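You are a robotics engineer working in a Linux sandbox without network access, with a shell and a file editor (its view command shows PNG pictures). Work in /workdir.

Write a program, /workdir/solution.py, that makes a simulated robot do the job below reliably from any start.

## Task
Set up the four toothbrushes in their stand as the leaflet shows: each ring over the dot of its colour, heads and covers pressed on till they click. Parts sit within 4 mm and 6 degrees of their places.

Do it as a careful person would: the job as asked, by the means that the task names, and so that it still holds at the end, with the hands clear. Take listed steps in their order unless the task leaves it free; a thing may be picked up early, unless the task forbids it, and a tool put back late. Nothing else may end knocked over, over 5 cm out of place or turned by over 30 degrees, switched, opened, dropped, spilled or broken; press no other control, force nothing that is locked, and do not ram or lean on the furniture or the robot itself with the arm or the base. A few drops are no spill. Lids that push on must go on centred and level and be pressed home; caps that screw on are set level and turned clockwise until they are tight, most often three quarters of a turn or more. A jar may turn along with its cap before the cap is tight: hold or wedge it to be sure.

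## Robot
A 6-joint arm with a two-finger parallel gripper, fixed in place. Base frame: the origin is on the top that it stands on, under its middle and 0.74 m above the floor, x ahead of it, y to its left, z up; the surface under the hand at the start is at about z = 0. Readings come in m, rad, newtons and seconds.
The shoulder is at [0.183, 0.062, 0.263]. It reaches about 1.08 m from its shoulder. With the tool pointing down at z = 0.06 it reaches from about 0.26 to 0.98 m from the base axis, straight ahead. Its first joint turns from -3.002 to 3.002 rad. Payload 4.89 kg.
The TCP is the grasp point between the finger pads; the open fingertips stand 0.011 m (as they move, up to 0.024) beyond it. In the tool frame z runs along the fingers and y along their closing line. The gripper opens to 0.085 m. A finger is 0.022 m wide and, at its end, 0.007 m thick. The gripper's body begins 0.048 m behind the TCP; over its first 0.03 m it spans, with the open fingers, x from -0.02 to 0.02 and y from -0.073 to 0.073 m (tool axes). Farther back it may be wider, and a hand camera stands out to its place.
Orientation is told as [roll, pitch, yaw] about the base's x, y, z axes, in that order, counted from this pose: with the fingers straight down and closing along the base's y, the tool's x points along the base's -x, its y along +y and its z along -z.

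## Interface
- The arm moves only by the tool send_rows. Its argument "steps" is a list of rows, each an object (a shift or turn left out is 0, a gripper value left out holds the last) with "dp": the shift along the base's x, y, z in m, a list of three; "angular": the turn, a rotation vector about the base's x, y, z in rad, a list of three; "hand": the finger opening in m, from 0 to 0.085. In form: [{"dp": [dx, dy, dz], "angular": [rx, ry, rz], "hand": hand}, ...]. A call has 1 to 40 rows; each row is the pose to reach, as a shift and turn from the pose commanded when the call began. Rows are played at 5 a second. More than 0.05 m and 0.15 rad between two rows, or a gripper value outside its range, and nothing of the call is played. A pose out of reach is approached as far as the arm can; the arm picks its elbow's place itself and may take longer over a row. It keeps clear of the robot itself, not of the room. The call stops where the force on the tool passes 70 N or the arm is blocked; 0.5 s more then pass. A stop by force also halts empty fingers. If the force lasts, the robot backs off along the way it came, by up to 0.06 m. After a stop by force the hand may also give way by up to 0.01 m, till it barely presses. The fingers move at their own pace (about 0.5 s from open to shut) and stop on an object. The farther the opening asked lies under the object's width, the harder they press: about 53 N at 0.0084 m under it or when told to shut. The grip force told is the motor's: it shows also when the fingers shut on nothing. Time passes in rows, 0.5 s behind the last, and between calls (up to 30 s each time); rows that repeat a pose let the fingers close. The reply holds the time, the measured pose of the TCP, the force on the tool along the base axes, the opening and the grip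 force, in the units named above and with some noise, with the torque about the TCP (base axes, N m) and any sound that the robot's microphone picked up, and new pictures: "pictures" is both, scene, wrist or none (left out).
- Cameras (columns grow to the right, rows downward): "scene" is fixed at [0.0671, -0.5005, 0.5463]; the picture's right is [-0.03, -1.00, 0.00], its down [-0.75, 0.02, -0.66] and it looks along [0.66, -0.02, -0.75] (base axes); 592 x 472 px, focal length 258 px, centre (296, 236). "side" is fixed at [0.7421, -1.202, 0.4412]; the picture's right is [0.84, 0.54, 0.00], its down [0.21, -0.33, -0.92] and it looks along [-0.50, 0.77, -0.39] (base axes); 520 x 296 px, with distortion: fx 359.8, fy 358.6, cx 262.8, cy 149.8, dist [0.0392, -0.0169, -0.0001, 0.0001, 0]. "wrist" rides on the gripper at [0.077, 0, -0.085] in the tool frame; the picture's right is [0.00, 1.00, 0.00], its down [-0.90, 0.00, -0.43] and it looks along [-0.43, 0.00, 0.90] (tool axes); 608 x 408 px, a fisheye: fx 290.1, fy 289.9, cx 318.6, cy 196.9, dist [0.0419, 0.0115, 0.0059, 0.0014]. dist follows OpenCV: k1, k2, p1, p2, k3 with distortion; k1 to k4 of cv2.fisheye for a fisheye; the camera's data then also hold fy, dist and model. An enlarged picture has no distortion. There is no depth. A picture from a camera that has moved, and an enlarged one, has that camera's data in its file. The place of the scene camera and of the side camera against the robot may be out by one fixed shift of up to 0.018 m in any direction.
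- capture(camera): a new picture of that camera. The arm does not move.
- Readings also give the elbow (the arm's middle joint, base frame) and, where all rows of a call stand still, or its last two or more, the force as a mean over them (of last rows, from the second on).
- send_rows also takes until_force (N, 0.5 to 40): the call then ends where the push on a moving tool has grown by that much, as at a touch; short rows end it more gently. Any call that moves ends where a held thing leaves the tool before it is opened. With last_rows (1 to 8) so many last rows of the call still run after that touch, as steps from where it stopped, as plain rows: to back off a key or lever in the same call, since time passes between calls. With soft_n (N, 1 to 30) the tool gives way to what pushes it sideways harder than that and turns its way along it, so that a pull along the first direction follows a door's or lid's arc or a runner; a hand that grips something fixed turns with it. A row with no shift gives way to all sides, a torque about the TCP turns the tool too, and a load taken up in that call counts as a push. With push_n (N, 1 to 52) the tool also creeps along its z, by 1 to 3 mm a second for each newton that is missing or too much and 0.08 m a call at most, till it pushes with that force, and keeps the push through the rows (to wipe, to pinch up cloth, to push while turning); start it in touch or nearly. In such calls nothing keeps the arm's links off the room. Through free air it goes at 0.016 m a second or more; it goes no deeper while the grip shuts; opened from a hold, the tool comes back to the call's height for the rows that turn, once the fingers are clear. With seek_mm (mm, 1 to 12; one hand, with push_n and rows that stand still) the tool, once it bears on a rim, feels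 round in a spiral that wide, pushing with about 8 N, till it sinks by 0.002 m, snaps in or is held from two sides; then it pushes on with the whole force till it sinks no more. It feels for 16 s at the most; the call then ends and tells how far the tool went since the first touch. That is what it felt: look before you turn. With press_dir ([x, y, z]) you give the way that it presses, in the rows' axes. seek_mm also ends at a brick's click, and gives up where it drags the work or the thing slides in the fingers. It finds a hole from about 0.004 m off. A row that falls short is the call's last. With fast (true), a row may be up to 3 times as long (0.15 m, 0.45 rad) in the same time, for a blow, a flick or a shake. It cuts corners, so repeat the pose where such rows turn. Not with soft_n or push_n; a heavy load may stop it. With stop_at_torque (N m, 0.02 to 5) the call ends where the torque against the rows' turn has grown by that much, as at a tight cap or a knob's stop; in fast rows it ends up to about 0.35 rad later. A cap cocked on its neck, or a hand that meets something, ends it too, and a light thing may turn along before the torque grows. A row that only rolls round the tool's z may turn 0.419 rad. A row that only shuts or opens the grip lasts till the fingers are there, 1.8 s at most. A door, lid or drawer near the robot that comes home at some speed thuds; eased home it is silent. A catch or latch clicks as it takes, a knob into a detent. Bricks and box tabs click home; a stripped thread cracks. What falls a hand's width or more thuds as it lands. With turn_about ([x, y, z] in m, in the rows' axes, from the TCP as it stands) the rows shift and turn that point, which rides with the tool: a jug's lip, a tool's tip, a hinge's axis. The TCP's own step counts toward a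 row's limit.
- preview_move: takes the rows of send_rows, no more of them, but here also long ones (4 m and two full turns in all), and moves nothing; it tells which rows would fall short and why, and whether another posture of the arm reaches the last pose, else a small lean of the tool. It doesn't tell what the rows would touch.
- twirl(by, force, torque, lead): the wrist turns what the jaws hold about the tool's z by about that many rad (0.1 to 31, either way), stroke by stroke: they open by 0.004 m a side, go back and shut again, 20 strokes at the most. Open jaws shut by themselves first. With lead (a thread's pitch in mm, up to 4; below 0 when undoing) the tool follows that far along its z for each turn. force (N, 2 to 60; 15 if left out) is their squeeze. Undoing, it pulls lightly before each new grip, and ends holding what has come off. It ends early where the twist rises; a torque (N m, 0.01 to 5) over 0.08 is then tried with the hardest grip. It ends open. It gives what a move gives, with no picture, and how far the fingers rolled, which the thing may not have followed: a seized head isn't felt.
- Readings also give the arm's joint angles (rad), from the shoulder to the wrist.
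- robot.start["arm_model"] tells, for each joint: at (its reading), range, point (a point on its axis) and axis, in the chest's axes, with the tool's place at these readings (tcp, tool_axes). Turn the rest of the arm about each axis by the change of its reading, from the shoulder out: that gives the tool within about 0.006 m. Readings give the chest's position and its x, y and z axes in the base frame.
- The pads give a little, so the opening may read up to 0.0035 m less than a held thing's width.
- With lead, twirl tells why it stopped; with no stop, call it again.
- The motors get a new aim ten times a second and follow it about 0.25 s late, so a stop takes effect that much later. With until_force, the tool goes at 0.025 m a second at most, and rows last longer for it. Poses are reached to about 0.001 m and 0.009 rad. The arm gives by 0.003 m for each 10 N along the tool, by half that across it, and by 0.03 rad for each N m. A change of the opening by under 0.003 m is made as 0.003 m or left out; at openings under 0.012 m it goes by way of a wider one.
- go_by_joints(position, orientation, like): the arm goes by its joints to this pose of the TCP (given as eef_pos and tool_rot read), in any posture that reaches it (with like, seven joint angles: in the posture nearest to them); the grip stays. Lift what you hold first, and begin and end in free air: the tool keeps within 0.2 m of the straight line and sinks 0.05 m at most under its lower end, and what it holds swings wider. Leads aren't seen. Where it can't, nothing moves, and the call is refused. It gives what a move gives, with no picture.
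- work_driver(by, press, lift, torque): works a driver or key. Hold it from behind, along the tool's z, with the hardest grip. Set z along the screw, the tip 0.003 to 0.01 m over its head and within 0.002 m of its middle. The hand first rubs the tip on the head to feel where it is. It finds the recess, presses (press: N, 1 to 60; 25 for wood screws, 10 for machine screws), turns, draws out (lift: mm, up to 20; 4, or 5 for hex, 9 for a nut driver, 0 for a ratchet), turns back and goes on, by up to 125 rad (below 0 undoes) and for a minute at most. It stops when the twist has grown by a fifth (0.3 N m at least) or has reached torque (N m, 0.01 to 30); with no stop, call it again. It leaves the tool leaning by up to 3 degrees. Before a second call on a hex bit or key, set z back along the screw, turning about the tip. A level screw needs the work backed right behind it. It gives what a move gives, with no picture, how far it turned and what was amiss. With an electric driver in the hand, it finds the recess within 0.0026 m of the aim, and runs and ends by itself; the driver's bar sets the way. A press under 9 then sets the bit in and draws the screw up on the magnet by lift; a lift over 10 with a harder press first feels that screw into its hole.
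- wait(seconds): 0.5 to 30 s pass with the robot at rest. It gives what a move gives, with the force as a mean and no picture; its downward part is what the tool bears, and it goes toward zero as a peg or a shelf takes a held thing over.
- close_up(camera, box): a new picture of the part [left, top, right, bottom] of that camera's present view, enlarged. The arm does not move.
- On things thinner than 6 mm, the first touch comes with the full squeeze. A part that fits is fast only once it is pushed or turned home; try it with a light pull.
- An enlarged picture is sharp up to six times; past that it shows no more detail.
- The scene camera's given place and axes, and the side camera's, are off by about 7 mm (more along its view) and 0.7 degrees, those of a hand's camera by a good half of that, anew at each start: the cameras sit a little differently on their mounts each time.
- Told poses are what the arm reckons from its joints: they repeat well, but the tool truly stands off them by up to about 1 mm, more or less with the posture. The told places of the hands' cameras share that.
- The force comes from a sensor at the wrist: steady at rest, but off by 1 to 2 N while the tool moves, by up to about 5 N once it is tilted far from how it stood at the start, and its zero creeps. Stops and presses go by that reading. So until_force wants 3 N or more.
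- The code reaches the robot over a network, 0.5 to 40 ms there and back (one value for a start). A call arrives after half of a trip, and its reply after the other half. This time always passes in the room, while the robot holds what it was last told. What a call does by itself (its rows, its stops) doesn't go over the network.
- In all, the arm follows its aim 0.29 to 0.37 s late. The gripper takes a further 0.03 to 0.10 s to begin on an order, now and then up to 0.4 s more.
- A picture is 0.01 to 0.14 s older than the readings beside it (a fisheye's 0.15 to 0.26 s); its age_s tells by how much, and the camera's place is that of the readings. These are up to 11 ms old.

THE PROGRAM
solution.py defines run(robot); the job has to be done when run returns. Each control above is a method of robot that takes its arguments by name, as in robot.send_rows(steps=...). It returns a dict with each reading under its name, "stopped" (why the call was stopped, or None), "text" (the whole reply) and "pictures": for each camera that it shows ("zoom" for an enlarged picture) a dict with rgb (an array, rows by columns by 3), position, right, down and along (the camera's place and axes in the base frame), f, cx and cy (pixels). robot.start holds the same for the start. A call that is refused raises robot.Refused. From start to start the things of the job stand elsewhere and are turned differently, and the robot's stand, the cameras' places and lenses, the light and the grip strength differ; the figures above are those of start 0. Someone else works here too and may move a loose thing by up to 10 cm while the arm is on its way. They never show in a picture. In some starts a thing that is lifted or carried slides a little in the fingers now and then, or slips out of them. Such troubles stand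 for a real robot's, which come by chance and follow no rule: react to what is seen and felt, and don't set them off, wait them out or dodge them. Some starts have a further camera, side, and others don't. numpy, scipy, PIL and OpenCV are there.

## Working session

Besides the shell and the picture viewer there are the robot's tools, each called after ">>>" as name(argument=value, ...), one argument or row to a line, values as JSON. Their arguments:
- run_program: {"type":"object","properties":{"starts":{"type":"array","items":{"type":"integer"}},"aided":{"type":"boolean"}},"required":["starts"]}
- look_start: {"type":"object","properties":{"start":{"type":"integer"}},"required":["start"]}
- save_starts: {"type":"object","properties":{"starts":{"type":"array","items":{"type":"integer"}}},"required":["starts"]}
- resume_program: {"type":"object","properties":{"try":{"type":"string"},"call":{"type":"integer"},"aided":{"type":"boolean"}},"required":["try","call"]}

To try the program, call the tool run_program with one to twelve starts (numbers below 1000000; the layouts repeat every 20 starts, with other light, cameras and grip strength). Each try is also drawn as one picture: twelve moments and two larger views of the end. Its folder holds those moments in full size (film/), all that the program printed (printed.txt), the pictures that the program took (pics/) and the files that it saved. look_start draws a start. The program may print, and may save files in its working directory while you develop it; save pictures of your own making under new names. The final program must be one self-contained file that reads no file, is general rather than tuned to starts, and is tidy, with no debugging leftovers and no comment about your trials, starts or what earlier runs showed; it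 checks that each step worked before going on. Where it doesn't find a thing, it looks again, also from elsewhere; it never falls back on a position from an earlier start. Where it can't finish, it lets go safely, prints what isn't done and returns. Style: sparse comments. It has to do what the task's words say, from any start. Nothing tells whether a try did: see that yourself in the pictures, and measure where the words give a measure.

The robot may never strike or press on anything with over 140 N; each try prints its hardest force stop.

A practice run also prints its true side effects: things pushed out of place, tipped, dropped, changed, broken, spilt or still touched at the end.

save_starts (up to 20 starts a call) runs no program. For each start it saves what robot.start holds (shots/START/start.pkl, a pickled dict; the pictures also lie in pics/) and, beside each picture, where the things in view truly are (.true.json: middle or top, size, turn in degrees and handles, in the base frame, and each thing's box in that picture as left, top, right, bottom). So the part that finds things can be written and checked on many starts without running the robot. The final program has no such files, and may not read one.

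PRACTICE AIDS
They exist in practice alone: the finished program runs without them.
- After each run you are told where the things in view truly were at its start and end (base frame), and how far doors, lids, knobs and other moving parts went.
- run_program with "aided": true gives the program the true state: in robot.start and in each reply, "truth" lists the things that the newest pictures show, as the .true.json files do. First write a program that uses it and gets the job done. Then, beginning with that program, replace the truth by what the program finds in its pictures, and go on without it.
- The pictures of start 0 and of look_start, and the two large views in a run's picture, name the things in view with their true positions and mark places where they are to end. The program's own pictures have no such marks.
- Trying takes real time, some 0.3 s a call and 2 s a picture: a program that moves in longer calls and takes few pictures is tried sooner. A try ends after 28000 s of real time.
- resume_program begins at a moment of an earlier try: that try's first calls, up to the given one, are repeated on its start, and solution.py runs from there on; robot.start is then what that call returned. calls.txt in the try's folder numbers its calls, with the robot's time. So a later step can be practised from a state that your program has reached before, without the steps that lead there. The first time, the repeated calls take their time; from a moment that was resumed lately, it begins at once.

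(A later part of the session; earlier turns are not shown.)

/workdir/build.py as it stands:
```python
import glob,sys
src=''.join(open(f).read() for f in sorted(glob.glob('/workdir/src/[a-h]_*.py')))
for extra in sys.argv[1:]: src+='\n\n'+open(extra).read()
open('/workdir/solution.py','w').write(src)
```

```bash
cd /workdir; cat src/a_head.py src/b_geom.py src/e_room.py src/f_arm.py; cat dbg.py x_drop.py x_cfg.py
```

```text
"""Sets up four toothbrushes in their stand: handles, rings, heads, covers."""
import itertools
from contextlib import suppress
from dataclasses import dataclass

import cv2
import numpy as np
from scipy.interpolate import interp1d
from scipy.optimize import least_squares
from scipy.spatial.transform import Rotation

MM = 0.001
DEG = np.pi / 180
X, Y, Z = np.eye(3)
DOWN = np.diag([-1.0, 1.0, -1.0])


# ---------------------------------------------------------------- geometry

def unit(v):
    return v / np.maximum(np.linalg.norm(v, axis=-1, keepdims=True), 1e-12)


def wrap(angle):
    return (angle + np.pi) % (2 * np.pi) - np.pi


def turn(vector):
    return cv2.Rodrigues(np.asarray(vector, float))[0]


def turn_of(matrix):
    return Rotation.from_matrix(matrix).as_rotvec()


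def tool_axes(yaw, lean=0.0, roll=0.0):
    return turn(Z * yaw) @ turn(Y * lean) @ turn(X * roll) @ DOWN


def tool_angles(axes):
    return Rotation.from_matrix(axes @ DOWN).as_euler('ZYX')


class Pose:
    """A rigid placement. A part's origin is its foot, z its axis and x its face."""

    def __init__(self, p=(0, 0, 0), R=np.eye(3)):
        self.p, self.R = np.array(p, float), R

    def __call__(self, points):
        return np.asarray(points) @ self.R.T + self.p

    def __matmul__(self, other):
        return Pose(self(other.p), self.R @ other.R)

    def inverse(self):
        return Pose(-self.R.T @ self.p, self.R.T)

    def shifted(self, by):
        return Pose(self.p + by, self.R)

    def spun(self, angle):
        return Pose(self.p, self.R @ turn(Z * angle))

    def at(self, height):
        return self.p + self.R[:, 2] * height

    def swung(self, pivot, vector):
        R = turn(vector)
        return Pose(pivot + R @ (self.p - pivot), R @ self.R)

    @property
    def yaw(self):
        return np.arctan2(self.R[1, 0], self.R[0, 0])

    @property
    def heading(self):
        """The direction in which z leans."""
        return np.arctan2(self.R[1, 2], self.R[0, 2])

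    @property
    def tilt(self):
        return np.arccos(np.clip(self.R[2, 2], -1, 1))


def upright(point, yaw=0.0):
    return Pose(point, turn(Z * yaw))


def apart(a, b):
    """How far two poses differ, a turn counting as the way of a point 3 cm out."""
    return np.linalg.norm(a.p - b.p) + 0.03 * np.linalg.norm(turn_of(a.R @ b.R.T))


def lattice(reach, step, axes=(X, Y)):
    ticks = np.arange(-np.floor(reach / step), np.floor(reach / step) + 1) * step
    return np.array(list(itertools.product(ticks, repeat=len(axes)))) @ np.array(axes)


def combine(*shifts):
    """Every sum of one shift from each list."""
    return sum(np.array(column) for column in zip(*itertools.product(*shifts)))


# ---------------------------------------------------------------- room for the hand

class Block:
    """An upright prism with a rounded rectangle for its plan; with `wall`, only a wall that thick."""

    def __init__(self, place, half, corner, top, wall=None):
        self.place, self.half, self.corner, self.top, self.wall = place, np.array(half), corner, top, wall

    def beside(self, points):
        q = np.abs(((points - self.place.p) @ self.place.R)[..., :2]) - self.half + self.corner
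        way = np.linalg.norm(np.maximum(q, 0), axis=-1) + np.minimum(q.max(-1), 0) - self.corner
        return np.maximum(way, -way - self.wall) if self.wall else way


def post(point, radius, top):
    return Block(upright(point), (radius, radius), radius, top)


def clearance(points, blocks):
    """The least distance from the points to the blocks; the last two axes are points and xyz."""
    least = np.full(points.shape[:-2], np.inf)
    for block in blocks:
        least = np.minimum(least, np.maximum(block.beside(points), points[..., 2] - block.top).min(-1))
    return least


def rise_needed(points, blocks, margin):
    """How far the points must rise to pass over the blocks."""
    rise = np.full(points.shape[:-2], -np.inf)
    for block in blocks:
        under = np.where(block.beside(points) < margin, block.top - points[..., 2], -np.inf)
        rise = np.maximum(rise, under.max(-1))
    return rise


def hand_points(opening):
    """Points on the fingers, the gripper's body, the camera and the wrist, in the tool frame."""
    w, tip = opening / 2 / MM, finger_tip(opening) / MM
    levels = ((0, w, w + 7, 11), (6, w, w + 7, 11), (13, w, w + 8, 11), (22, w, w + 13, 11),
              (36, w, w + 27, 13), (50, w, w + 34, 16), (70, 0, (w + 104) / 2, 19), (86, 0, 70, 20))
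    points = [(x, side * y, tip - back) for back, inner, outer, half in levels for side in (1, -1)
              for y in np.linspace(inner, outer, 4 if back < 10 else 2 + back // 18)
              for x in np.linspace(-half, half, 7 if back < 10 else 3)]
    points += [(40 * np.cos(a), 40 * np.sin(a), z) for a in np.arange(12) * np.pi / 6 for z in (-90, -130, -180)]
    for profile in (((45, -108), (60, -90), (88, -76), (100, -98)), ((-30, -76), (-57, -76), (-57, -120))):
        points += [(x, y, z) for x, z in np.linspace(profile[:-1], profile[1:], 4).reshape(-1, 2)
                   for y in np.linspace(-22, 22, 6)]
    return np.array(points) * MM


def body_points(shape, pose):
    """Points on a part's hull."""
    a = np.arange(8) * np.pi / 4
    return pose([(shape.radius * np.cos(t), shape.radius * np.sin(t), z)
                 for t in a for z in np.linspace(0, shape.length, 5)])


# ---------------------------------------------------------------- the arm

class Trouble(Exception):
    """A step did not work."""


class Dropped(Trouble):
    """The held part left the fingers."""


class HemmedIn(Trouble):
    """The hand has no room to take the part where it is."""


class Missing(Trouble):
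    """A search of the whole top did not find the part."""


class Arm:
    SHIFT_STEP, TURN_STEP = MM, 0.5 * DEG

    def __init__(self, robot):
        self.robot = robot
        start, model = robot.start, robot.start['arm_model']
        self.moving = [i for i, axis in enumerate(model['axis']) if np.any(axis)]
        chest = Pose(start['chest position'], np.array(start['chest axes']).T)
        self.rest = np.array(model['at'])[self.moving]
        self.limits = np.array(model['range'])[self.moving].T
        self.pivots = chest(np.array(model['point'])[self.moving])
        self.axes = unit(np.array(model['axis'])[self.moving]) @ chest.R.T
        self.rest_tool = chest @ Pose(model['tcp'], np.array(model['tool_axes']).T)
        self.mount, self.opening, self.clicks = np.zeros(6), min(start['gripper_width'], 0.085), 0
        self.read(start)
        self.aim = self.tool
        self.eye = View(start['pictures']['wrist'])
        self.eye_in_tool = self.tool.inverse() @ self.eye.told

    def read(self, reply):
        self.tool = Pose(reply['eef_pos'], Rotation.from_euler('xyz', reply['tool_rot']).as_matrix() @ DOWN)
        self.joints = np.array(reply['joint angles'])[self.moving]
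        self.force = np.array(reply['contact_force'])
        self.width = reply['gripper_width']
        self.clicks += any(word in str(reply.get('heard')) for word in ('snap', 'click'))
        return reply

    def chain(self, joints):
        """The tool's pose, its Jacobian and the joints' places at these joint angles."""
        R, p, pivots, axes = np.eye(3), np.zeros(3), [], []
        for pivot, axis, angle in zip(self.pivots, self.axes, joints - self.rest):
            pivots.append(R @ pivot + p)
            axes.append(R @ axis)
            R = R @ turn(axis * angle)
            p = pivots[-1] - R @ pivot
        tool, pivots, axes = Pose(p, R) @ self.rest_tool, np.array(pivots), np.array(axes)
        return tool, np.hstack([np.cross(axes, tool.p - pivots), axes]).T, pivots

    def solve(self, goal):
        """The joint angles for a pose, or None where the arm cannot comfortably take it."""
        bearing = np.arctan2(*(goal.p - self.pivots[0])[1::-1])
        joints = np.array([bearing - 0.2, 0.3, 1.5, 1.8, np.pi / 2, 0.0])
        joints[5] = joints[0] - tool_angles(goal.R)[0]
        low, high = self.limits[0] + 0.06, self.limits[1] - 0.06
        low[2], high[2] = low[2] + 0.22, high[2] - 0.035
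        for _ in range(25):
            tool, jacobian, _ = self.chain(joints)
            error = np.r_[goal.p - tool.p, turn_of(goal.R @ tool.R.T)]
            if np.abs(error).max() < 5e-4:
                joints[5] = wrap(joints[5])
                return joints if low[5] < joints[5] < high[5] else None
            step = np.linalg.solve(jacobian.T @ jacobian + 1e-5 * np.eye(6), jacobian.T @ error)
            joints = joints + step / max(1.0, 2 * np.abs(step).max())
            joints[:5] = np.clip(joints[:5], low[:5], high[:5])
        return None

    def easy_yaw(self, point):
        """The yaw that leaves the last joint in the middle of its range there."""
        return np.arctan2(*(point - self.pivots[0])[1::-1]) - 0.2

    def within_reach(self, point):
        return 0.2 < np.linalg.norm((point - self.pivots[0])[:2]) < 1.05

    def reaches(self, *poses):
        """Whether the arm can take all the poses; near its own base the robot is asked about the last."""
        if any(self.solve(pose) is None for pose in poses):
            return False
        goal = poses[-1]
        if np.linalg.norm((goal.p - self.pivots[0])[:2]) > 0.33:
            return True
        rows = [{'dp': (pose.p - self.aim.p).tolist(), 'angular': turn_of(pose.R @ self.aim.R.T).tolist()} for pose in poses[-2:]]
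        return 'fall short' not in self.robot.preview_move(steps=rows)['text']

    def send(self, poses, **options):
        """Plays the poses as rows. Returns the reply."""
        while True:
            turns = [turn_of(pose.R @ self.aim.R.T) for pose in poses[:40]]
            count = next((i for i, t in enumerate(turns) if np.linalg.norm(t) > 2.8), len(turns))
            rows = [{'dp': (pose.p - self.aim.p).tolist(), 'angular': t.tolist(), 'hand': self.opening}
                    for pose, t in zip(poses[:count], turns)]
            try:
                reply = self.read(self.robot.send_rows(steps=rows, **options))
            except self.robot.Refused as refusal:
                raise Trouble('the arm refused a move') from refusal
            self.aim, poses = poses[count - 1], poses[count:]
            if reply['stopped'] or (poses and np.linalg.norm(self.aim.p - self.tool.p) > 0.01):
                self.aim, poses = self.tool, []
            if 'left the tool' in (reply['stopped'] or ''):
                raise Dropped('it slipped out of the fingers')
            if not poses:
                return reply

    def follow(self, corners, step=0.04, hold=2, **options):
        """Goes through the poses by straight lines; tells whether it got to the last."""
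        poses, last = [], self.aim
        for corner in corners:
            twist = turn_of(corner.R @ last.R.T)
            count = int(max(np.linalg.norm(corner.p - last.p) / step, np.linalg.norm(twist) / 0.14)) + 1
            poses += [Pose(last.p + (corner.p - last.p) * t, turn(twist * t) @ last.R)
                      for t in np.arange(1, count + 1) / count]
            last = corner
        reply = self.send(poses + [last] * hold, **options)
        self.aim = self.tool
        return not reply['stopped'] and np.linalg.norm(self.tool.p - last.p) < 4 * MM

    def unwind(self, point, height=0.47):
        """Where straight lines get nowhere: rises, and goes by the joints into its usual posture over the point."""
        self.follow([self.tool.shifted(Z * max(0.0, height - self.tool.p[2]))])
        yaw = self.easy_yaw(point)
        goal, like = Pose([*point[:2], height], tool_axes(yaw)), np.zeros(7)
        if self.tool.p[2] > height - 0.05 and self.solve(goal) is not None:
            like[self.moving] = self.solve(goal)
            with suppress(self.robot.Refused):
                self.read(self.robot.go_by_joints(position=goal.p.tolist(), orientation=[0, 0, yaw], like=like.tolist()))
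            self.aim = self.tool

    def settle(self, goal, lever):
        """Puts the point `lever` of the tool exactly in place. The arm moves in whole steps of
        shift and turn, so a slight tilt makes up what lies between two shifts."""
        for gain in (1, 0.75, 0.75):
            twist = turn_of(goal.R @ self.tool.R.T)
            turns = np.vstack([np.zeros(3), np.round(twist / self.TURN_STEP) + lattice(1, 1)]) * self.TURN_STEP
            left = goal(lever) - self.tool(lever) - np.cross(turns, self.tool.R @ lever)
            shifts = np.round(left / self.SHIFT_STEP) * self.SHIFT_STEP
            cost = np.hypot(np.linalg.norm((left - shifts)[:, :2], axis=1), 0.012 * np.linalg.norm(turns - twist, axis=1))
            best = cost.argmin()
            if cost[0] < cost[best] + 0.1 * MM and not shifts[0, :2].any() and abs(shifts[0, 2]) < 1.5 * MM:
                return
            self.shift(gain * shifts[best], gain * turns[best])

    def shift(self, by, twist=np.zeros(3)):
        return self.send([Pose(self.aim.p + by, turn(twist) @ self.aim.R)] * 2)

    def grip(self, opening):
        self.opening = opening
        self.send([self.aim] * 3)

    def picture(self, points=None):
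        """A wrist picture, enlarged round the points if any are given."""
        if points is None:
            picture = self.robot.capture(camera='wrist')['pictures']['wrist']
        else:
            self.eye.told = self.tool @ self.eye_in_tool
            pixels = self.eye.remount(self.mount).project(points)
            half = np.clip(np.ptp(pixels, axis=0).max() / 2 + 6, 34, 200)
            middle = np.clip((pixels.min(0) + pixels.max(0)) / 2, half, self.eye.size - half)
            box = [int(v) for v in (*(middle - half), *(middle + half))]
            picture = self.robot.close_up(camera='wrist', box=box)['pictures']['zoom']
        return View(picture, self.mount, self.tool, self.width)
# ---- development wrapper: records calls, pictures and fits
import pickle as _pk, time as _tm, traceback as _tb
np.set_printoptions(precision=1,suppress=True,linewidth=220)
_L=[]; _S=dict(truth=None,t=0,n=0,job=None,depth=0,cpu=_tm.process_time())
_F=open('trace.txt','w')
def _say(*a): print('%3d'%_S['n'],' '*_S['depth'],*a,file=_F); _F.flush()
def _show(p): return '%s yaw %.1f tilt %.1f'%(p.p*1000,p.yaw/DEG,p.tilt/DEG) if p else None
_K={}
def _watch(T,at=None):
    j=_S['job']
    for t in T:
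        c=np.array(t['centre']); known=_K.setdefault(t['name'],[])
        if j and j.held and j.held.name in t['name'] and at is not None and np.linalg.norm(c-at)<np.linalg.norm(j.in_hand.at(j.held.shape.length/2))+0.01: continue
        if not any(np.linalg.norm(c-k)<0.004 for k in known):
            known.append(c)
            if _S['n']>0 and not (j and j.stand and c[2]>0.07 and np.linalg.norm((j.stand(HOLES)-c)[:,:2],axis=1).min()<0.005 and t['tilt']<5): _say('NEW',t['name'],c*1000,t['yaw'],t['tilt'])
class _Robot:
    def __init__(s,r): s.Refused=r.Refused; s.r=r; s.start=r.start; _S['truth']=r.start.get('truth'); _watch(_S['truth'] or [])
    def __getattr__(s,n):
        def f(**k):
            r=getattr(s.r,n)(**k); _S['n']+=1
            if r.get('truth'): _S['truth']=r['truth']; _watch(r['truth'],np.array(r.get('eef_pos') or (_S['job'].arm.tool.p if _S['job'] else [0,0,0])))
            if n=='send_rows':
                _say('.',len(k['steps']),'rows',np.array(r['eef_pos'])*1000,'F',np.array(r['contact_force']),'w %.1f'%(r['gripper_width']*1000),r.get('heard') or '',(r['stopped'] or '')[:70])
            if n in('capture','close_up'):
                pic=list(r['pictures'].values())[0]; j=_S['job']
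                _L.append(dict(pic={a:b for a,b in pic.items() if a!='rgb'},png=cv2.imencode('.jpg',pic['rgb'][...,::-1],[1,97,cv2.IMWRITE_JPEG_SAMPLING_FACTOR,cv2.IMWRITE_JPEG_SAMPLING_FACTOR_444])[1].tobytes(),n=_S['n'],truth=_S['truth'],camera=k['camera'],fits=[],mount=j.arm.mount,tool=(j.arm.tool.p,j.arm.tool.R),width=j.arm.width,held=j.held and (j.held.name,j.in_hand.p.copy(),j.in_hand.R)))
                _say('picture',len(_L)-1)
            return r
        return f
_refine=refine
def refine(shape,pose,views,spread,*a,**k):
    out=_refine(shape,pose,views,spread,*a,**k)
    name=next(n for n,s in {**SHAPES,'stand':STAND,'tray':TRAY,'stem':STEM}.items() if s is shape)
    mid=out[0].at(shape.length/2); T=[t for t in _S['truth'] or [] if name.replace('stem','head') in t['name']]; extra=''
    if T:
        t=min(T,key=lambda t:np.linalg.norm(t['centre']-mid)); extra='| err %s yaw %.1f (tilt %s)'%((mid-t['centre'])*1000,wrap(out[0].yaw+np.pi/2-t['yaw']*DEG)/DEG,t['tilt'])
    _say('fit',name,_show(out[0]),'share %.2f'%out[1],extra)
    if _L: _L[-1]['fits'].append((name,out[0].p,out[0].R,out[1]))
    return out
_calibrate=calibrate
def calibrate(*a):
    out=_calibrate(*a); _say('mount',out[0][:3]/DEG,out[0][3:]*1000,_show(out[1])); return out
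def _brief(x):
    if isinstance(x,Part): return (x.colour or '')+x.name
    if isinstance(x,Pose): return _show(x)
    if isinstance(x,View): return ''
    if isinstance(x,list): return [_brief(y) for y in x]
    if isinstance(x,float): return '%.4f'%x
    if isinstance(x,np.ndarray): return x*1000
    return x
def _trace(name):
    f=getattr(Job,name)
    def g(s,*a,**k):
        _S['job']=s; _say('>',name,*[_brief(x) for x in a if not isinstance(x,Pose)]); _S['depth']+=1
        try:
            out=f(s,*a,**k)
            if name=='plan_grip': _say('= grip',out.p*1000,tool_angles(out.R)/DEG)
            elif out is not None: _say('=',_brief(out))
            return out
        except Trouble as e:
            _say('!',repr(e)); raise
        finally: _S['depth']-=1
    setattr(Job,name,g)
for _n,_f in [*vars(Scout).items(),*vars(Job).items()]:
    if callable(_f) and _n not in ('hull','is_open','build','report','find_face','is_on','do_step','misturns','links_clear','parking','hover','sits_right','go_up','loose_things','__init__','blocks','others','route','travel','viewpoint','look_at','overview','guesses','fence','furnish','floor','home','room','rise','member','height','fixed_views','best_spin','choose') and not _n.startswith('_'): _trace(_n)
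_run=run
def run(robot):
    t=_tm.time()
    try: _run(_Robot(robot))
    except Exception: print(_tb.format_exc()[-200:]); _say(_tb.format_exc())
    finally:
        _pk.dump(_L,open('log.pkl','wb')); print('real %.0f s, cpu %.0f s, pictures %d'%(_tm.time()-t,_tm.process_time()-_S['cpu'],len(_L)))
_see_button=see_button
def see_button(pose,view):
    out=_see_button(pose,view); T=[t for t in _S['truth'] or [] if 'handle' in t['name']]
    t=T and min(T,key=lambda t:np.linalg.norm(t['centre']-pose.at(0.0735)))
    _say('button',out and '%.1f'%(out.yaw/DEG),'err %.1f'%(wrap(out.yaw+np.pi/2-t['yaw']*DEG)/DEG) if out and t else ''); return out
# ---- development wrapper: lets parts go on the way
_rng=np.random.default_rng(SEED); _done=set(); _send=Arm.send; _put=Job.put; _plan=dict(left=None)
def _put2(s,part,place):
    key=(part.name,place)
    if key not in _done and _rng.random()<ODDS[part.name]:
        _plan['left']='lift' if _rng.random()<0.15 else 'carry'
    _done.add(key); _plan['calls']=0
    try: return _put(s,part,place)
    finally: _plan['left']=None
def _send2(s,poses,**o):
    if _plan['left']:
        _plan['calls']+=1
        if _plan['calls']==(1 if _plan['left']=='lift' else 2):
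            k=int(_rng.integers(1,max(2,len(poses)-1))); _plan['left']=None; job=_S['job']; poses=poses[:k+3]
            rows=[{'dp':(p.p-s.aim.p).tolist(),'angular':turn_of(p.R@s.aim.R.T).tolist(),'hand':s.opening if i<k else job.held.kind.width+0.006} for i,p in enumerate(poses)]
            _say('LET GO',job.held.name,'row',k,poses[k].p*1000)
            try: s.read(s.robot.send_rows(steps=rows))
            except s.robot.Refused: return _send(s,poses,**o)
            s.aim=s.tool
            raise Dropped('test drop')
    return _send(s,poses,**o)
Job.put=_put2; Arm.send=_send2
_run2=run
def run(robot):
    global _rng
    _rng=np.random.default_rng(SEED+int(robot.start['pictures']['scene']['rgb'][::7,::7].sum())); _run2(robot)
SEED=2; ODDS=dict(handle=0.3,ring=0.4,head=0.3,cover=0.3)
```

```bash
cd /workdir; python3 build.py dbg.py && python3 -c "import solution" && echo ok; cat summ.py; cat tr.sh ev.sh; cat plan.py; cat dev.py; nproc
```

```text
ok
import sys,re,glob
for d in sorted(glob.glob('/workdir/runs/%s_start*'%sys.argv[1]),key=lambda d:int(d.split('start')[-1])):
    L=open(d+'/trace.txt').read().split('\n'); print('==',d.split('/')[-1]); cur=''; out=[]; last=''; stack=[]; per={}
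    for l in L:
        t=l[4:].strip() if len(l)>4 else ''; n=l[:4].strip()
        if t.startswith('> install'): cur=t[10:]
        if t.startswith('LET GO'): out.append('%s [%s] %s'%(n,cur,t))
        if t.startswith('> '):
            stack=[t.split()[1]]
            if stack[0] in('enter','fit_on','carry','search_for','stand_up','park','twist','review','drag'): per.setdefault(cur,{}).setdefault(stack[0],0); per[cur][stack[0]]+=1
        if t.startswith('!') and t!=last: out.append('%s [%s] %s'%(n,cur,t[2:70]))
        if t.startswith('NEW') and len(sys.argv)>2: out.append('%s [%s] %s'%(n,cur,t))
        if 'Traceback' in l or 'Error' in l: out.append(l[:150])
        m=re.match(r'= (0\.\d+)$',t)
        if m and stack==['see_held'] and float(m[1])>0.003: out.append('%s [%s] slid %s'%(n,cur,m[1]))
        if t=='= None' and stack==['see_held']: out.append('%s [%s] unseen'%(n,cur))
        last=t
    for k,v in per.items():
        odd={a:b for a,b in v.items() if b>1 or a not in('enter','fit_on','carry','twist')}
        if odd: out.append('   %s: %s'%(k,' '.join('%s×%d'%i for i in odd.items())))
    print('\n'.join(out[:40]+out[40:][-6:]))
#!/bin/sh
# tr.sh RUN START from to
awk -v a=$3 -v b=$4 '$1+0>=a && $1+0<=b' /workdir/runs/$1_start$2/trace.txt | sed -e 's/  */ /g' -e 's/stopped in row \([0-9]*\): the force.*/STOP \1/' | grep -v -e '^ *[0-9]* picture' | cut -c1-${5:-130}
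#!/bin/sh
./tr.sh $1 $2 $3 $4 ${5:-140} | grep -v "> locate\|= True\|fit_slab\|fit tray\|fit stand\|> confirm\|> see_held\|> see_target\|> best_turn\|> plan_" | sed -e 's/toothbrush //' | uniq
from dev import *
import json,sys,time
class Fake:
    def __init__(s,n): s.start=pickle.load(open(f'/workdir/shots/{n}/start.pkl','rb'))
    def preview_move(s,steps): return {'text':'ok'}
def job_of(n):
    j=Job(Fake(n)); T={}
    for cam in ('scene','wrist','side'):
        try:
            for t in json.load(open(f'/workdir/shots/{n}/pics/000_{cam}.true.json'))['things']: T[(t['name'],*t['centre'])]=t
        except FileNotFoundError: pass
    T=list(T.values()); get=lambda k:[t for t in T if k in t['name']]
    st=get('stand')[0]; j.stand=upright(np.array(st['centre'])*(1,1,0),(st['yaw']-90)*DEG)
    j.dots={c:tint(np.array(v)) for c,v in COLOURS.items()}
    trays=[]
    for k,x in (('handle',0.038),('head',-0.038)):
        f=upright(np.mean([t['centre'] for t in get(k)],0)*(1,1,0),(get(k)[0]['yaw']-90)*DEG); trays.append(f.shifted(f.R[:,0]*x))
    j.furnish(*trays)
    for r in j.parts[-4:]:
        p=np.array(get(r.colour)[0]['centre']); r.pose,r.lost=upright([*p[:2],j.floor(p)],j.trays[0].yaw),False
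    return j
if __name__=='__main__':
  for n in map(int,sys.argv[1:]) if sys.argv[1:] else range(20):
    j=job_of(n); out=[]
    for name in KINDS:
        for place,colour in enumerate(j.dots):
            free=[p for p in j.parts if p.name==name and p.place is None and p.colour in (None,colour)]
            part=min(free,key=lambda p:np.linalg.norm(p.pose.p-j.stand.p)); goal=j.home(part,place)
            try:
                g=j.plan_grip(part,goal); a=tool_angles(g.R)/DEG
                s='%s%d:%d/%d/%d r%.0f'%(name[0].upper() if name=='handle' else name[0],place,round(a[0]),round(a[1]),round(g.inverse()(Z*(part.kind.low+part.kind.high)/2)[0]*1000),min(99,j.room([part.pose@g],part,part.pose)[0]*1000))
                j.held,j.in_hand=part,g.inverse()
                if not part.kind.faced: goal=goal.spun(j.best_turn(part,goal))
                s+=',%.0f'%min(99,j.room([goal@g],part,goal)[0]*1000)
            except Trouble as e: s='%s%d:FAIL(%s)'%(name,place,str(e)[:12])
            out.append(s); j.held=None; part.pose,part.place=j.home(part,place),place
    print(n,' '.join(out))
import glob,pickle
from mont import mont
exec(''.join(open(f).read() for f in sorted(glob.glob('/workdir/src/[a-h]_*.py'))))
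np.set_printoptions(precision=2,suppress=True,linewidth=200)
def overlay(view,items,crop=None,zoom=1.5,gamma=0.7):
    im=(255*(view.rgb[...,::-1]/255.)**gamma).astype(np.uint8); o=np.zeros(2)
    if crop:
        uv=np.vstack([outline(s,p,view)[1] for s,p in items]); c=(uv.min(0)+uv.max(0))/2; h=(uv.max(0)-uv.min(0)).max()/2+12
        o=c-h; zoom=crop/(2*h)
        im=cv2.warpAffine(im,np.array([[zoom,0,-o[0]*zoom],[0,zoom,-o[1]*zoom]]),(crop,crop),flags=cv2.INTER_CUBIC)
    else: im=cv2.warpAffine(im,np.array([[zoom,0,0],[0,zoom,0.]]),(int(view.size[0]*zoom),int(view.size[1]*zoom)),flags=cv2.INTER_CUBIC)
    for s,p in items:
        for uv in outline(s,p,view,[i for i in items if i[1] is not p])[1]:
            cv2.circle(im,tuple(np.round((uv-o)*zoom*16).astype(int).tolist()),16,(0,0,255),-1,cv2.LINE_AA,4)
    return im
def show(p): return '%s yaw %.1f tilt %.2f'%(p.p*1000,p.yaw/DEG,p.tilt/DEG)
MOUNT0=np.r_[np.radians([0.02,0.73,0.43]),np.array([-1.9,2.3,-3.27])/1000]
def old(run,i,w=0.085):
    l=pickle.load(open(f'/workdir/runs/{run}/log.pkl','rb'))[i]
    return View(l['pic'],MOUNT0,Pose(l['p'],l['R']),w)
ALL={**SHAPES,'stand':STAND,'tray':TRAY,'stem':STEM}
def load(run):
    L=pickle.load(open(glob.glob(f'/workdir/runs/{run}*/log.pkl')[0],'rb'))
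    return L
def view_of(l,mount=None):
    pic=dict(l['pic'],rgb=cv2.imdecode(np.frombuffer(l['png'],np.uint8),1)[...,::-1])
    if l['camera']!='wrist': return View(pic)
    return View(pic,l['mount'] if mount is None else mount,Pose(*l['tool']),l['width'])
def sheet(run,ids,cols=3,size=608,marks=True,out='/workdir/v/a.png',crop=False):
    L=load(run); ims=[]
    for i in ids:
        v=view_of(L[i]); items=[(ALL[n],Pose(p,R)) for n,p,R,q in L[i]['fits']] if marks else []
        im=overlay(v,items,size if crop and items else None,zoom=size/608); cv2.putText(im,str(i),(3,20),0,0.7,(0,255,0),2); ims.append(im)
    mont(ims,out,cols)
2
```

>>> run_program(
  starts=[34,35,36,37,38,39],
  aided=true,
)

```text
start 34: the program ran to its end; ended at 535 s after 362 calls; force stops 0; side effects: none; picture: runs/030_start34/film.png
truly, at the start (base frame, m): toothbrush stand middle [0.398, -0.538, 0.018], turned 124.0 degrees; toothbrush handle middle [0.297, -0.93, 0.078], turned 90.0 degrees; blue marker ring middle [0.456, -0.835, 0.004], turned -123.0 degrees; toothbrush handle middle [0.297, -0.87, 0.078], turned 90.0 degrees; pink marker ring middle [0.373, -0.93, 0.008], turned 90.0 degrees; toothbrush handle middle [0.297, -0.81, 0.078], turned 90.0 degrees; green marker ring middle [0.373, -0.75, 0.008], turned 90.0 degrees; toothbrush handle middle [0.297, -0.75, 0.078], turned 90.0 degrees; orange marker ring middle [0.389, -0.792, 0.008], turned 148.0 degrees; sonic brush head middle [0.374, -0.35, 0.037], turned 90.0 degrees; travel cover middle [0.297, -0.35, 0.047], turned 90.0 degrees; sonic brush head middle [0.374, -0.29, 0.037], turned 90.0 degrees; travel cover middle [0.297, -0.29, 0.047], turned 90.0 degrees; sonic brush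 head middle [0.374, -0.23, 0.037], turned 90.0 degrees; travel cover middle [0.297, -0.23, 0.047], turned 90.0 degrees; sonic brush head middle [0.374, -0.17, 0.037], turned 90.0 degrees
truly, at the end (base frame, m): toothbrush stand middle [0.398, -0.538, 0.018], turned 124.0 degrees; toothbrush handle middle [0.348, -0.463, 0.082], turned 123.0 degrees; blue marker ring middle [0.448, -0.613, 0.13], turned -89.0 degrees; toothbrush handle middle [0.382, -0.513, 0.082], turned 125.0 degrees; pink marker ring middle [0.414, -0.562, 0.13], turned 134.0 degrees; toothbrush handle middle [0.414, -0.563, 0.082], turned 125.0 degrees; green marker ring middle [0.382, -0.513, 0.13], turned 154.0 degrees; toothbrush handle middle [0.449, -0.613, 0.082], turned 123.0 degrees; orange marker ring middle [0.348, -0.463, 0.13], turned -172.0 degrees; sonic brush head middle [0.449, -0.613, 0.168], turned 124.0 degrees; travel cover middle [0.449, -0.613, 0.163], turned 44.0 degrees; sonic brush head middle [0.415, -0.562, 0.168], turned 125.0 degrees; travel cover middle [0.414, -0.563, 0.163], turned 124.0 degrees; sonic brush head middle [0.382, -0.512, 0.168], turned 124.0 degrees; travel cover middle [0.382, -0.513, 0.163], turned 124.0 degrees; sonic brush head middle [0.348, -0.463, 0.168], turned 124.0 degrees
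real 634 s, cpu 35 s, pictures 85

start 35: the program ran to its end; ended at 648 s after 387 calls; force stops 0; side effects: none; picture: runs/030_start35/film.png
truly, at the start (base frame, m): toothbrush stand middle [0.345, -0.506, 0.018], turned -20.0 degrees; toothbrush handle middle [0.227, -0.842, 0.078], turned 77.0 degrees; blue marker ring middle [0.352, -0.743, 0.008], turned 51.0 degrees; toothbrush handle middle [0.241, -0.783, 0.078], turned 77.0 degrees; pink marker ring middle [0.301, -0.858, 0.008], turned 77.0 degrees; toothbrush handle middle [0.254, -0.725, 0.078], turned 77.0 degrees; green marker ring middle [0.341, -0.683, 0.008], turned 77.0 degrees; toothbrush handle middle [0.267, -0.666, 0.078], turned 77.0 degrees; orange marker ring middle [0.359, -0.824, 0.004], turned -17.0 degrees; sonic brush head middle [0.319, -0.305, 0.037], turned 85.0 degrees; travel cover middle [0.242, -0.298, 0.047], turned 85.0 degrees; sonic brush head middle [0.324, -0.245, 0.037], turned 85.0 degrees; travel cover middle [0.247, -0.238, 0.047], turned 85.0 degrees; sonic brush head middle [0.329, -0.185, 0.037], turned 85.0 degrees; travel cover middle [0.253, -0.178, 0.047], turned 85.0 degrees; sonic brush head middle [0.335, -0.125, 0.037], turned 85.0 degrees
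truly, at the end (base frame, m): toothbrush stand middle [0.345, -0.506, 0.018], turned -20.0 degrees; toothbrush handle middle [0.43, -0.538, 0.082], turned -21.0 degrees; blue marker ring middle [0.261, -0.475, 0.13], turned -68.0 degrees; toothbrush handle middle [0.374, -0.516, 0.082], turned -19.0 degrees; pink marker ring middle [0.317, -0.495, 0.13], turned -44.0 degrees; toothbrush handle middle [0.317, -0.495, 0.082], turned -20.0 degrees; green marker ring middle [0.374, -0.516, 0.13], turned -58.0 degrees; toothbrush handle middle [0.261, -0.475, 0.082], turned -21.0 degrees; orange marker ring middle [0.43, -0.538, 0.13], turned -115.0 degrees; sonic brush head middle [0.261, -0.475, 0.168], turned -20.0 degrees; travel cover middle [0.261, -0.475, 0.163], turned -101.0 degrees; sonic brush head middle [0.317, -0.496, 0.168], turned -21.0 degrees; travel cover middle [0.317, -0.495, 0.163], turned -111.0 degrees; sonic brush head middle [0.374, -0.517, 0.168], turned -20.0 degrees; travel cover middle [0.374, -0.516, 0.163], turned -119.0 degrees; sonic brush head middle [0.429, -0.538, 0.168], turned -20.0 degrees
real 749 s, cpu 36 s, pictures 87

start 36: the program ran to its end; ended at 670 s after 379 calls; force stops 0; side effects: none; picture: runs/030_start36/film.png
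truly, at the start (base frame, m): toothbrush stand middle [0.335, -0.499, 0.018], turned -58.0 degrees; toothbrush handle middle [0.302, -0.885, 0.078], turned 92.0 degrees; blue marker ring middle [0.426, -0.806, 0.004], turned -82.0 degrees; toothbrush handle middle [0.299, -0.825, 0.078], turned 92.0 degrees; pink marker ring middle [0.377, -0.882, 0.008], turned 92.0 degrees; toothbrush handle middle [0.296, -0.765, 0.078], turned 92.0 degrees; green marker ring middle [0.37, -0.702, 0.008], turned 92.0 degrees; toothbrush handle middle [0.294, -0.705, 0.078], turned 92.0 degrees; orange marker ring middle [0.453, -0.765, 0.004], turned 176.0 degrees; sonic brush head middle [0.374, -0.3, 0.037], turned 90.0 degrees; travel cover middle [0.297, -0.3, 0.047], turned 90.0 degrees; sonic brush head middle [0.374, -0.24, 0.037], turned 90.0 degrees; travel cover middle [0.297, -0.24, 0.047], turned 90.0 degrees; sonic brush head middle [0.374, -0.18, 0.037], turned 90.0 degrees; travel cover middle [0.297, -0.18, 0.047], turned 90.0 degrees; sonic brush head middle [0.374, -0.12, 0.037], turned 90.0 degrees
truly, at the end (base frame, m): toothbrush stand middle [0.335, -0.499, 0.018], turned -58.0 degrees; toothbrush handle middle [0.383, -0.575, 0.082], turned -58.0 degrees; blue marker ring middle [0.286, -0.423, 0.13], turned 122.0 degrees; toothbrush handle middle [0.352, -0.525, 0.082], turned -56.0 degrees; pink marker ring middle [0.319, -0.473, 0.13], turned 14.0 degrees; toothbrush handle middle [0.319, -0.473, 0.082], turned -58.0 degrees; green marker ring middle [0.352, -0.525, 0.13], turned -26.0 degrees; toothbrush handle middle [0.287, -0.423, 0.082], turned -57.0 degrees; orange marker ring middle [0.383, -0.575, 0.13], turned -1.0 degrees; sonic brush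 head middle [0.286, -0.423, 0.168], turned -58.0 degrees; travel cover middle [0.287, -0.423, 0.163], turned -138.0 degrees; sonic brush head middle [0.319, -0.473, 0.168], turned -58.0 degrees; travel cover middle [0.319, -0.473, 0.163], turned -148.0 degrees; sonic brush head middle [0.351, -0.525, 0.168], turned -57.0 degrees; travel cover middle [0.352, -0.525, 0.163], turned -58.0 degrees; sonic brush head middle [0.383, -0.575, 0.168], turned -58.0 degrees
real 757 s, cpu 35 s, pictures 85

start 37: the program ran to its end; ended at 538 s after 352 calls; force stops 0; side effects: none; picture: runs/030_start37/film.png
truly, at the start (base frame, m): toothbrush stand middle [0.342, -0.512, 0.018], turned 144.0 degrees; toothbrush handle middle [0.295, -0.864, 0.078], turned 89.0 degrees; blue marker ring middle [0.439, -0.827, 0.004], turned 9.0 degrees; toothbrush handle middle [0.296, -0.804, 0.078], turned 89.0 degrees; pink marker ring middle [0.371, -0.865, 0.008], turned 89.0 degrees; toothbrush handle middle [0.297, -0.744, 0.078], turned 89.0 degrees; green marker ring middle [0.374, -0.685, 0.008], turned 89.0 degrees; toothbrush handle middle [0.298, -0.684, 0.078], turned 89.0 degrees; orange marker ring middle [0.392, -0.811, 0.008], turned -70.0 degrees; sonic brush head middle [0.374, -0.3, 0.037], turned 90.0 degrees; travel cover middle [0.297, -0.3, 0.047], turned 90.0 degrees; sonic brush head middle [0.374, -0.24, 0.037], turned 90.0 degrees; travel cover middle [0.297, -0.24, 0.047], turned 90.0 degrees; sonic brush head middle [0.374, -0.18, 0.037], turned 90.0 degrees; travel cover middle [0.297, -0.18, 0.047], turned 90.0 degrees; sonic brush head middle [0.374, -0.12, 0.037], turned 90.0 degrees
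truly, at the end (base frame, m): toothbrush stand middle [0.342, -0.512, 0.018], turned 144.0 degrees; toothbrush handle middle [0.27, -0.458, 0.082], turned 145.0 degrees; blue marker ring middle [0.413, -0.565, 0.13], turned 15.0 degrees; toothbrush handle middle [0.318, -0.494, 0.082], turned 143.0 degrees; pink marker ring middle [0.366, -0.53, 0.13], turned -157.0 degrees; toothbrush handle middle [0.366, -0.53, 0.082], turned 143.0 degrees; green marker ring middle [0.319, -0.494, 0.13], turned 103.0 degrees; toothbrush handle middle [0.414, -0.566, 0.082], turned 144.0 degrees; orange marker ring middle [0.27, -0.458, 0.13], turned -54.0 degrees; sonic brush head middle [0.414, -0.565, 0.168], turned 143.0 degrees; travel cover middle [0.414, -0.566, 0.163], turned 133.0 degrees; sonic brush head middle [0.366, -0.53, 0.168], turned 144.0 degrees; travel cover middle [0.366, -0.53, 0.163], turned 53.0 degrees; sonic brush head middle [0.319, -0.493, 0.168], turned 144.0 degrees; travel cover middle [0.318, -0.494, 0.163], turned 144.0 degrees; sonic brush head middle [0.27, -0.457, 0.168], turned 143.0 degrees
real 632 s, cpu 34 s, pictures 85

start 38: the program ran to its end; ended at 630 s after 380 calls; force stops 0; side effects: none; picture: runs/030_start38/film.png
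truly, at the start (base frame, m): toothbrush stand middle [0.335, -0.543, 0.018], turned 9.0 degrees; toothbrush handle middle [0.297, -0.83, 0.078], turned 90.0 degrees; blue marker ring middle [0.357, -0.684, 0.008], turned -16.0 degrees; toothbrush handle middle [0.297, -0.77, 0.078], turned 90.0 degrees; pink marker ring middle [0.373, -0.83, 0.008], turned 90.0 degrees; toothbrush handle middle [0.297, -0.71, 0.078], turned 90.0 degrees; green marker ring middle [0.373, -0.65, 0.008], turned 90.0 degrees; toothbrush handle middle [0.297, -0.65, 0.078], turned 90.0 degrees; orange marker ring middle [0.464, -0.726, 0.004], turned 68.0 degrees; sonic brush head middle [0.374, -0.25, 0.037], turned 90.0 degrees; travel cover middle [0.297, -0.25, 0.047], turned 90.0 degrees; sonic brush head middle [0.374, -0.19, 0.037], turned 90.0 degrees; travel cover middle [0.297, -0.19, 0.047], turned 90.0 degrees; sonic brush head middle [0.374, -0.13, 0.037], turned 90.0 degrees; travel cover middle [0.297, -0.13, 0.047], turned 90.0 degrees; sonic brush head middle [0.374, -0.07, 0.037], turned 90.0 degrees
truly, at the end (base frame, m): toothbrush stand middle [0.335, -0.543, 0.018], turned 9.0 degrees; toothbrush handle middle [0.424, -0.53, 0.082], turned 10.0 degrees; blue marker ring middle [0.246, -0.557, 0.13], turned -116.0 degrees; toothbrush handle middle [0.364, -0.538, 0.082], turned 8.0 degrees; pink marker ring middle [0.304, -0.548, 0.13], turned -12.0 degrees; toothbrush handle middle [0.304, -0.548, 0.082], turned 8.0 degrees; green marker ring middle [0.364, -0.539, 0.13], turned 8.0 degrees; toothbrush handle middle [0.246, -0.556, 0.082], turned 8.0 degrees; orange marker ring middle [0.424, -0.531, 0.13], turned -30.0 degrees; sonic brush head middle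 [0.246, -0.557, 0.168], turned 8.0 degrees; travel cover middle [0.246, -0.556, 0.163], turned -72.0 degrees; sonic brush head middle [0.304, -0.548, 0.168], turned 8.0 degrees; travel cover middle [0.304, -0.548, 0.163], turned 129.0 degrees; sonic brush head middle [0.364, -0.539, 0.168], turned 9.0 degrees; travel cover middle [0.364, -0.538, 0.163], turned -21.0 degrees; sonic brush head middle [0.424, -0.531, 0.168], turned 9.0 degrees
real 741 s, cpu 34 s, pictures 85

start 39: the program ran to its end; ended at 599 s after 370 calls; force stops 0; side effects: none; picture: runs/030_start39/film.png
truly, at the start (base frame, m): toothbrush stand middle [0.402, -0.5, 0.018], turned -177.0 degrees; toothbrush handle middle [0.297, -0.88, 0.078], turned 90.0 degrees; blue marker ring middle [0.339, -0.831, 0.008], turned 64.0 degrees; toothbrush handle middle [0.297, -0.82, 0.078], turned 90.0 degrees; pink marker ring middle [0.373, -0.88, 0.008], turned 90.0 degrees; toothbrush handle middle [0.297, -0.76, 0.078], turned 90.0 degrees; green marker ring middle [0.373, -0.7, 0.008], turned 90.0 degrees; toothbrush handle middle [0.297, -0.7, 0.078], turned 90.0 degrees; orange marker ring middle [0.336, -0.708, 0.008], turned -124.0 degrees; sonic brush head middle [0.369, -0.302, 0.037], turned 85.0 degrees; travel cover middle [0.293, -0.294, 0.047], turned 85.0 degrees; sonic brush head middle [0.375, -0.242, 0.037], turned 85.0 degrees; travel cover middle [0.299, -0.235, 0.047], turned 85.0 degrees; sonic brush head middle [0.381, -0.182, 0.037], turned 85.0 degrees; travel cover middle [0.305, -0.175, 0.047], turned 85.0 degrees; sonic brush head middle [0.387, -0.123, 0.037], turned 85.0 degrees
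truly, at the end (base frame, m): toothbrush stand middle [0.402, -0.5, 0.018], turned -177.0 degrees; toothbrush handle middle [0.313, -0.505, 0.082], turned -176.0 degrees; blue marker ring middle [0.491, -0.495, 0.13], turned 130.0 degrees; toothbrush handle middle [0.371, -0.502, 0.082], turned -177.0 degrees; pink marker ring middle [0.431, -0.498, 0.13], turned -153.0 degrees; toothbrush handle middle [0.431, -0.498, 0.082], turned -177.0 degrees; green marker ring middle [0.372, -0.502, 0.13], turned -117.0 degrees; toothbrush handle middle [0.491, -0.495, 0.082], turned -178.0 degrees; orange marker ring middle [0.312, -0.505, 0.13], turned -92.0 degrees; sonic brush head middle [0.491, -0.494, 0.168], turned -176.0 degrees; travel cover middle [0.491, -0.495, 0.163], turned 173.0 degrees; sonic brush head middle [0.431, -0.497, 0.168], turned -177.0 degrees; travel cover middle [0.431, -0.498, 0.163], turned -177.0 degrees; sonic brush head middle [0.371, -0.501, 0.168], turned -177.0 degrees; travel cover middle [0.371, -0.502, 0.163], turned 93.0 degrees; sonic brush head middle [0.313, -0.504, 0.168], turned -179.0 degrees
real 701 s, cpu 36 s, pictures 90
```

```bash
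cd /workdir; rm -rf src_v3; cp -r src src_v3; python3 summ.py 030 new
```

```text
== 030_start34

== 030_start35
89 [handle 3] slid 0.0034
254 [head 3] slid 0.0034
== 030_start36

== 030_start37

== 030_start38

== 030_start39
```

View /workdir/runs/030_start39/film.png

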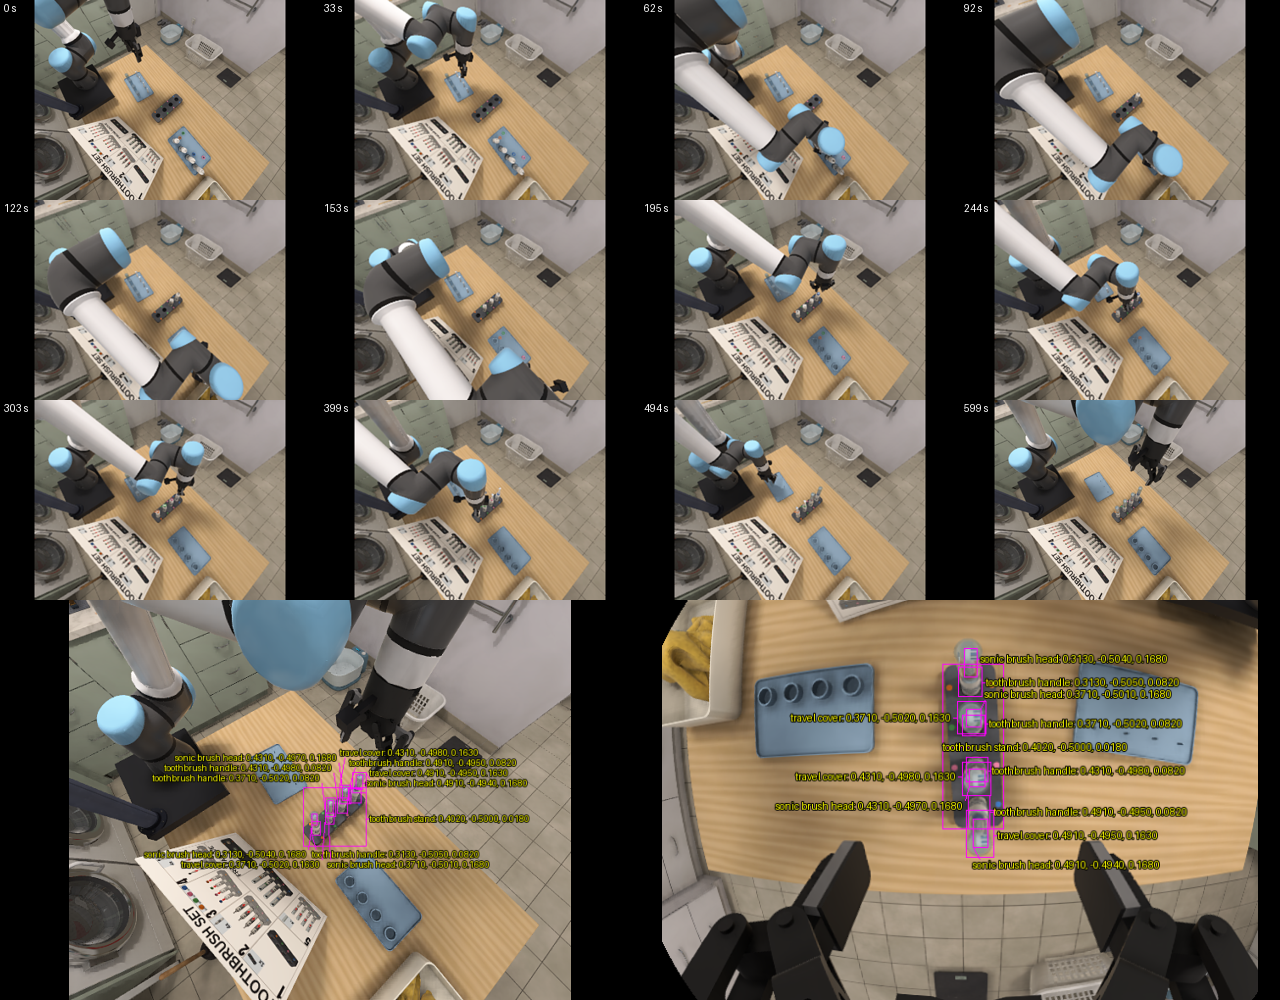

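```bash
cd /workdir; ls runs | sed 's/_start.*//' | uniq -c | tr '\n' ' '; echo; for f in runs/*/trace.txt; do if grep -q "left the tool\|slipped out" $f; then echo "== $f $(grep -c 'LET GO' $f)"; grep -B4 -m3 "left the tool" $f | sed 's/  */ /g' | cut -c1-130 | grep -v "picture\|^--" | tail -12; fi; done | head -120
```

```text
      1 002       1 003       1 004       1 005       1 006       1 007       6 008       1 009       1 010       1 011       1 012       1 013       1 014       1 015       1 016       1 017       1 018       2 019       4 020       8 021       8 022       5 023       1 024       1 025       8 026       6 027       2 028       5 029       6 030 
== runs/021_start6/trace.txt 0
 86 NEW toothbrush handle [ 301. -899. 78.] 85.0 10
 86 NEW blue marker ring [ 359. -786. 8.] 136.0 0
 86 NEW pink marker ring [ 376. -915. 8.] 89.0 0
 86 NEW green marker ring [ 378. -735. 8.] 89.0 0
 86 . 19 rows [ 283.2 -837.5 156.8] F [ 0.5 -0.8 0. ] w 16.4 stopped in row 5: the held thing left the tool; the commanded pose is
== runs/022_start11/trace.txt 0
428 . 5 rows [ 297.4 -118.3 129.8] F [ 0.1 0. -1.1] w 25.2 
428 > carry cover 3
428 > best_turn cover
428 = -0.3491
429 . 20 rows [ 415.5 -539.9 307.1] F [ 0.4 0.2 -1. ] w 16.3 thud, thud stopped in row 17: the held thing left the tool; the comma
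== runs/029_start11/trace.txt 4
 60 . 1 rows [ 251.8 -599.1 220.9] F [0.4 0.3 0.9] w 36.6 
 61 . 16 rows [ 252. -599.1 146.5] F [0.6 0.5 0.6] w 36.3 
 62 . 3 rows [ 252. -599.1 146.6] F [ 0.7 -0.1 1. ] w 26.3 
 62 > put handle 0
 63 . 7 rows [ 252.4 -599. 198.8] F [ 0.5 -0.2 -0.2] w 17.8 stopped in row 5: the held thing left the tool; the commanded pose is 
== runs/029_start4/trace.txt 4
 64 . 1 rows [ 295.4 -868.2 189.6] F [ 0.3 -0.3 0.1] w 37.2 
 65 . 17 rows [ 295.4 -867.7 114.1] F [ 1. -0.3 0.3] w 37.2 
 66 . 3 rows [ 295.2 -867.8 114.3] F [0.7 0.2 0.3] w 26.8 
 66 > put handle 2
 67 . 7 rows [ 295.2 -868.2 169.8] F [ 0.5 -0.7 0.2] w 18.0 stopped in row 5: the held thing left the tool; the commanded pose is 
```

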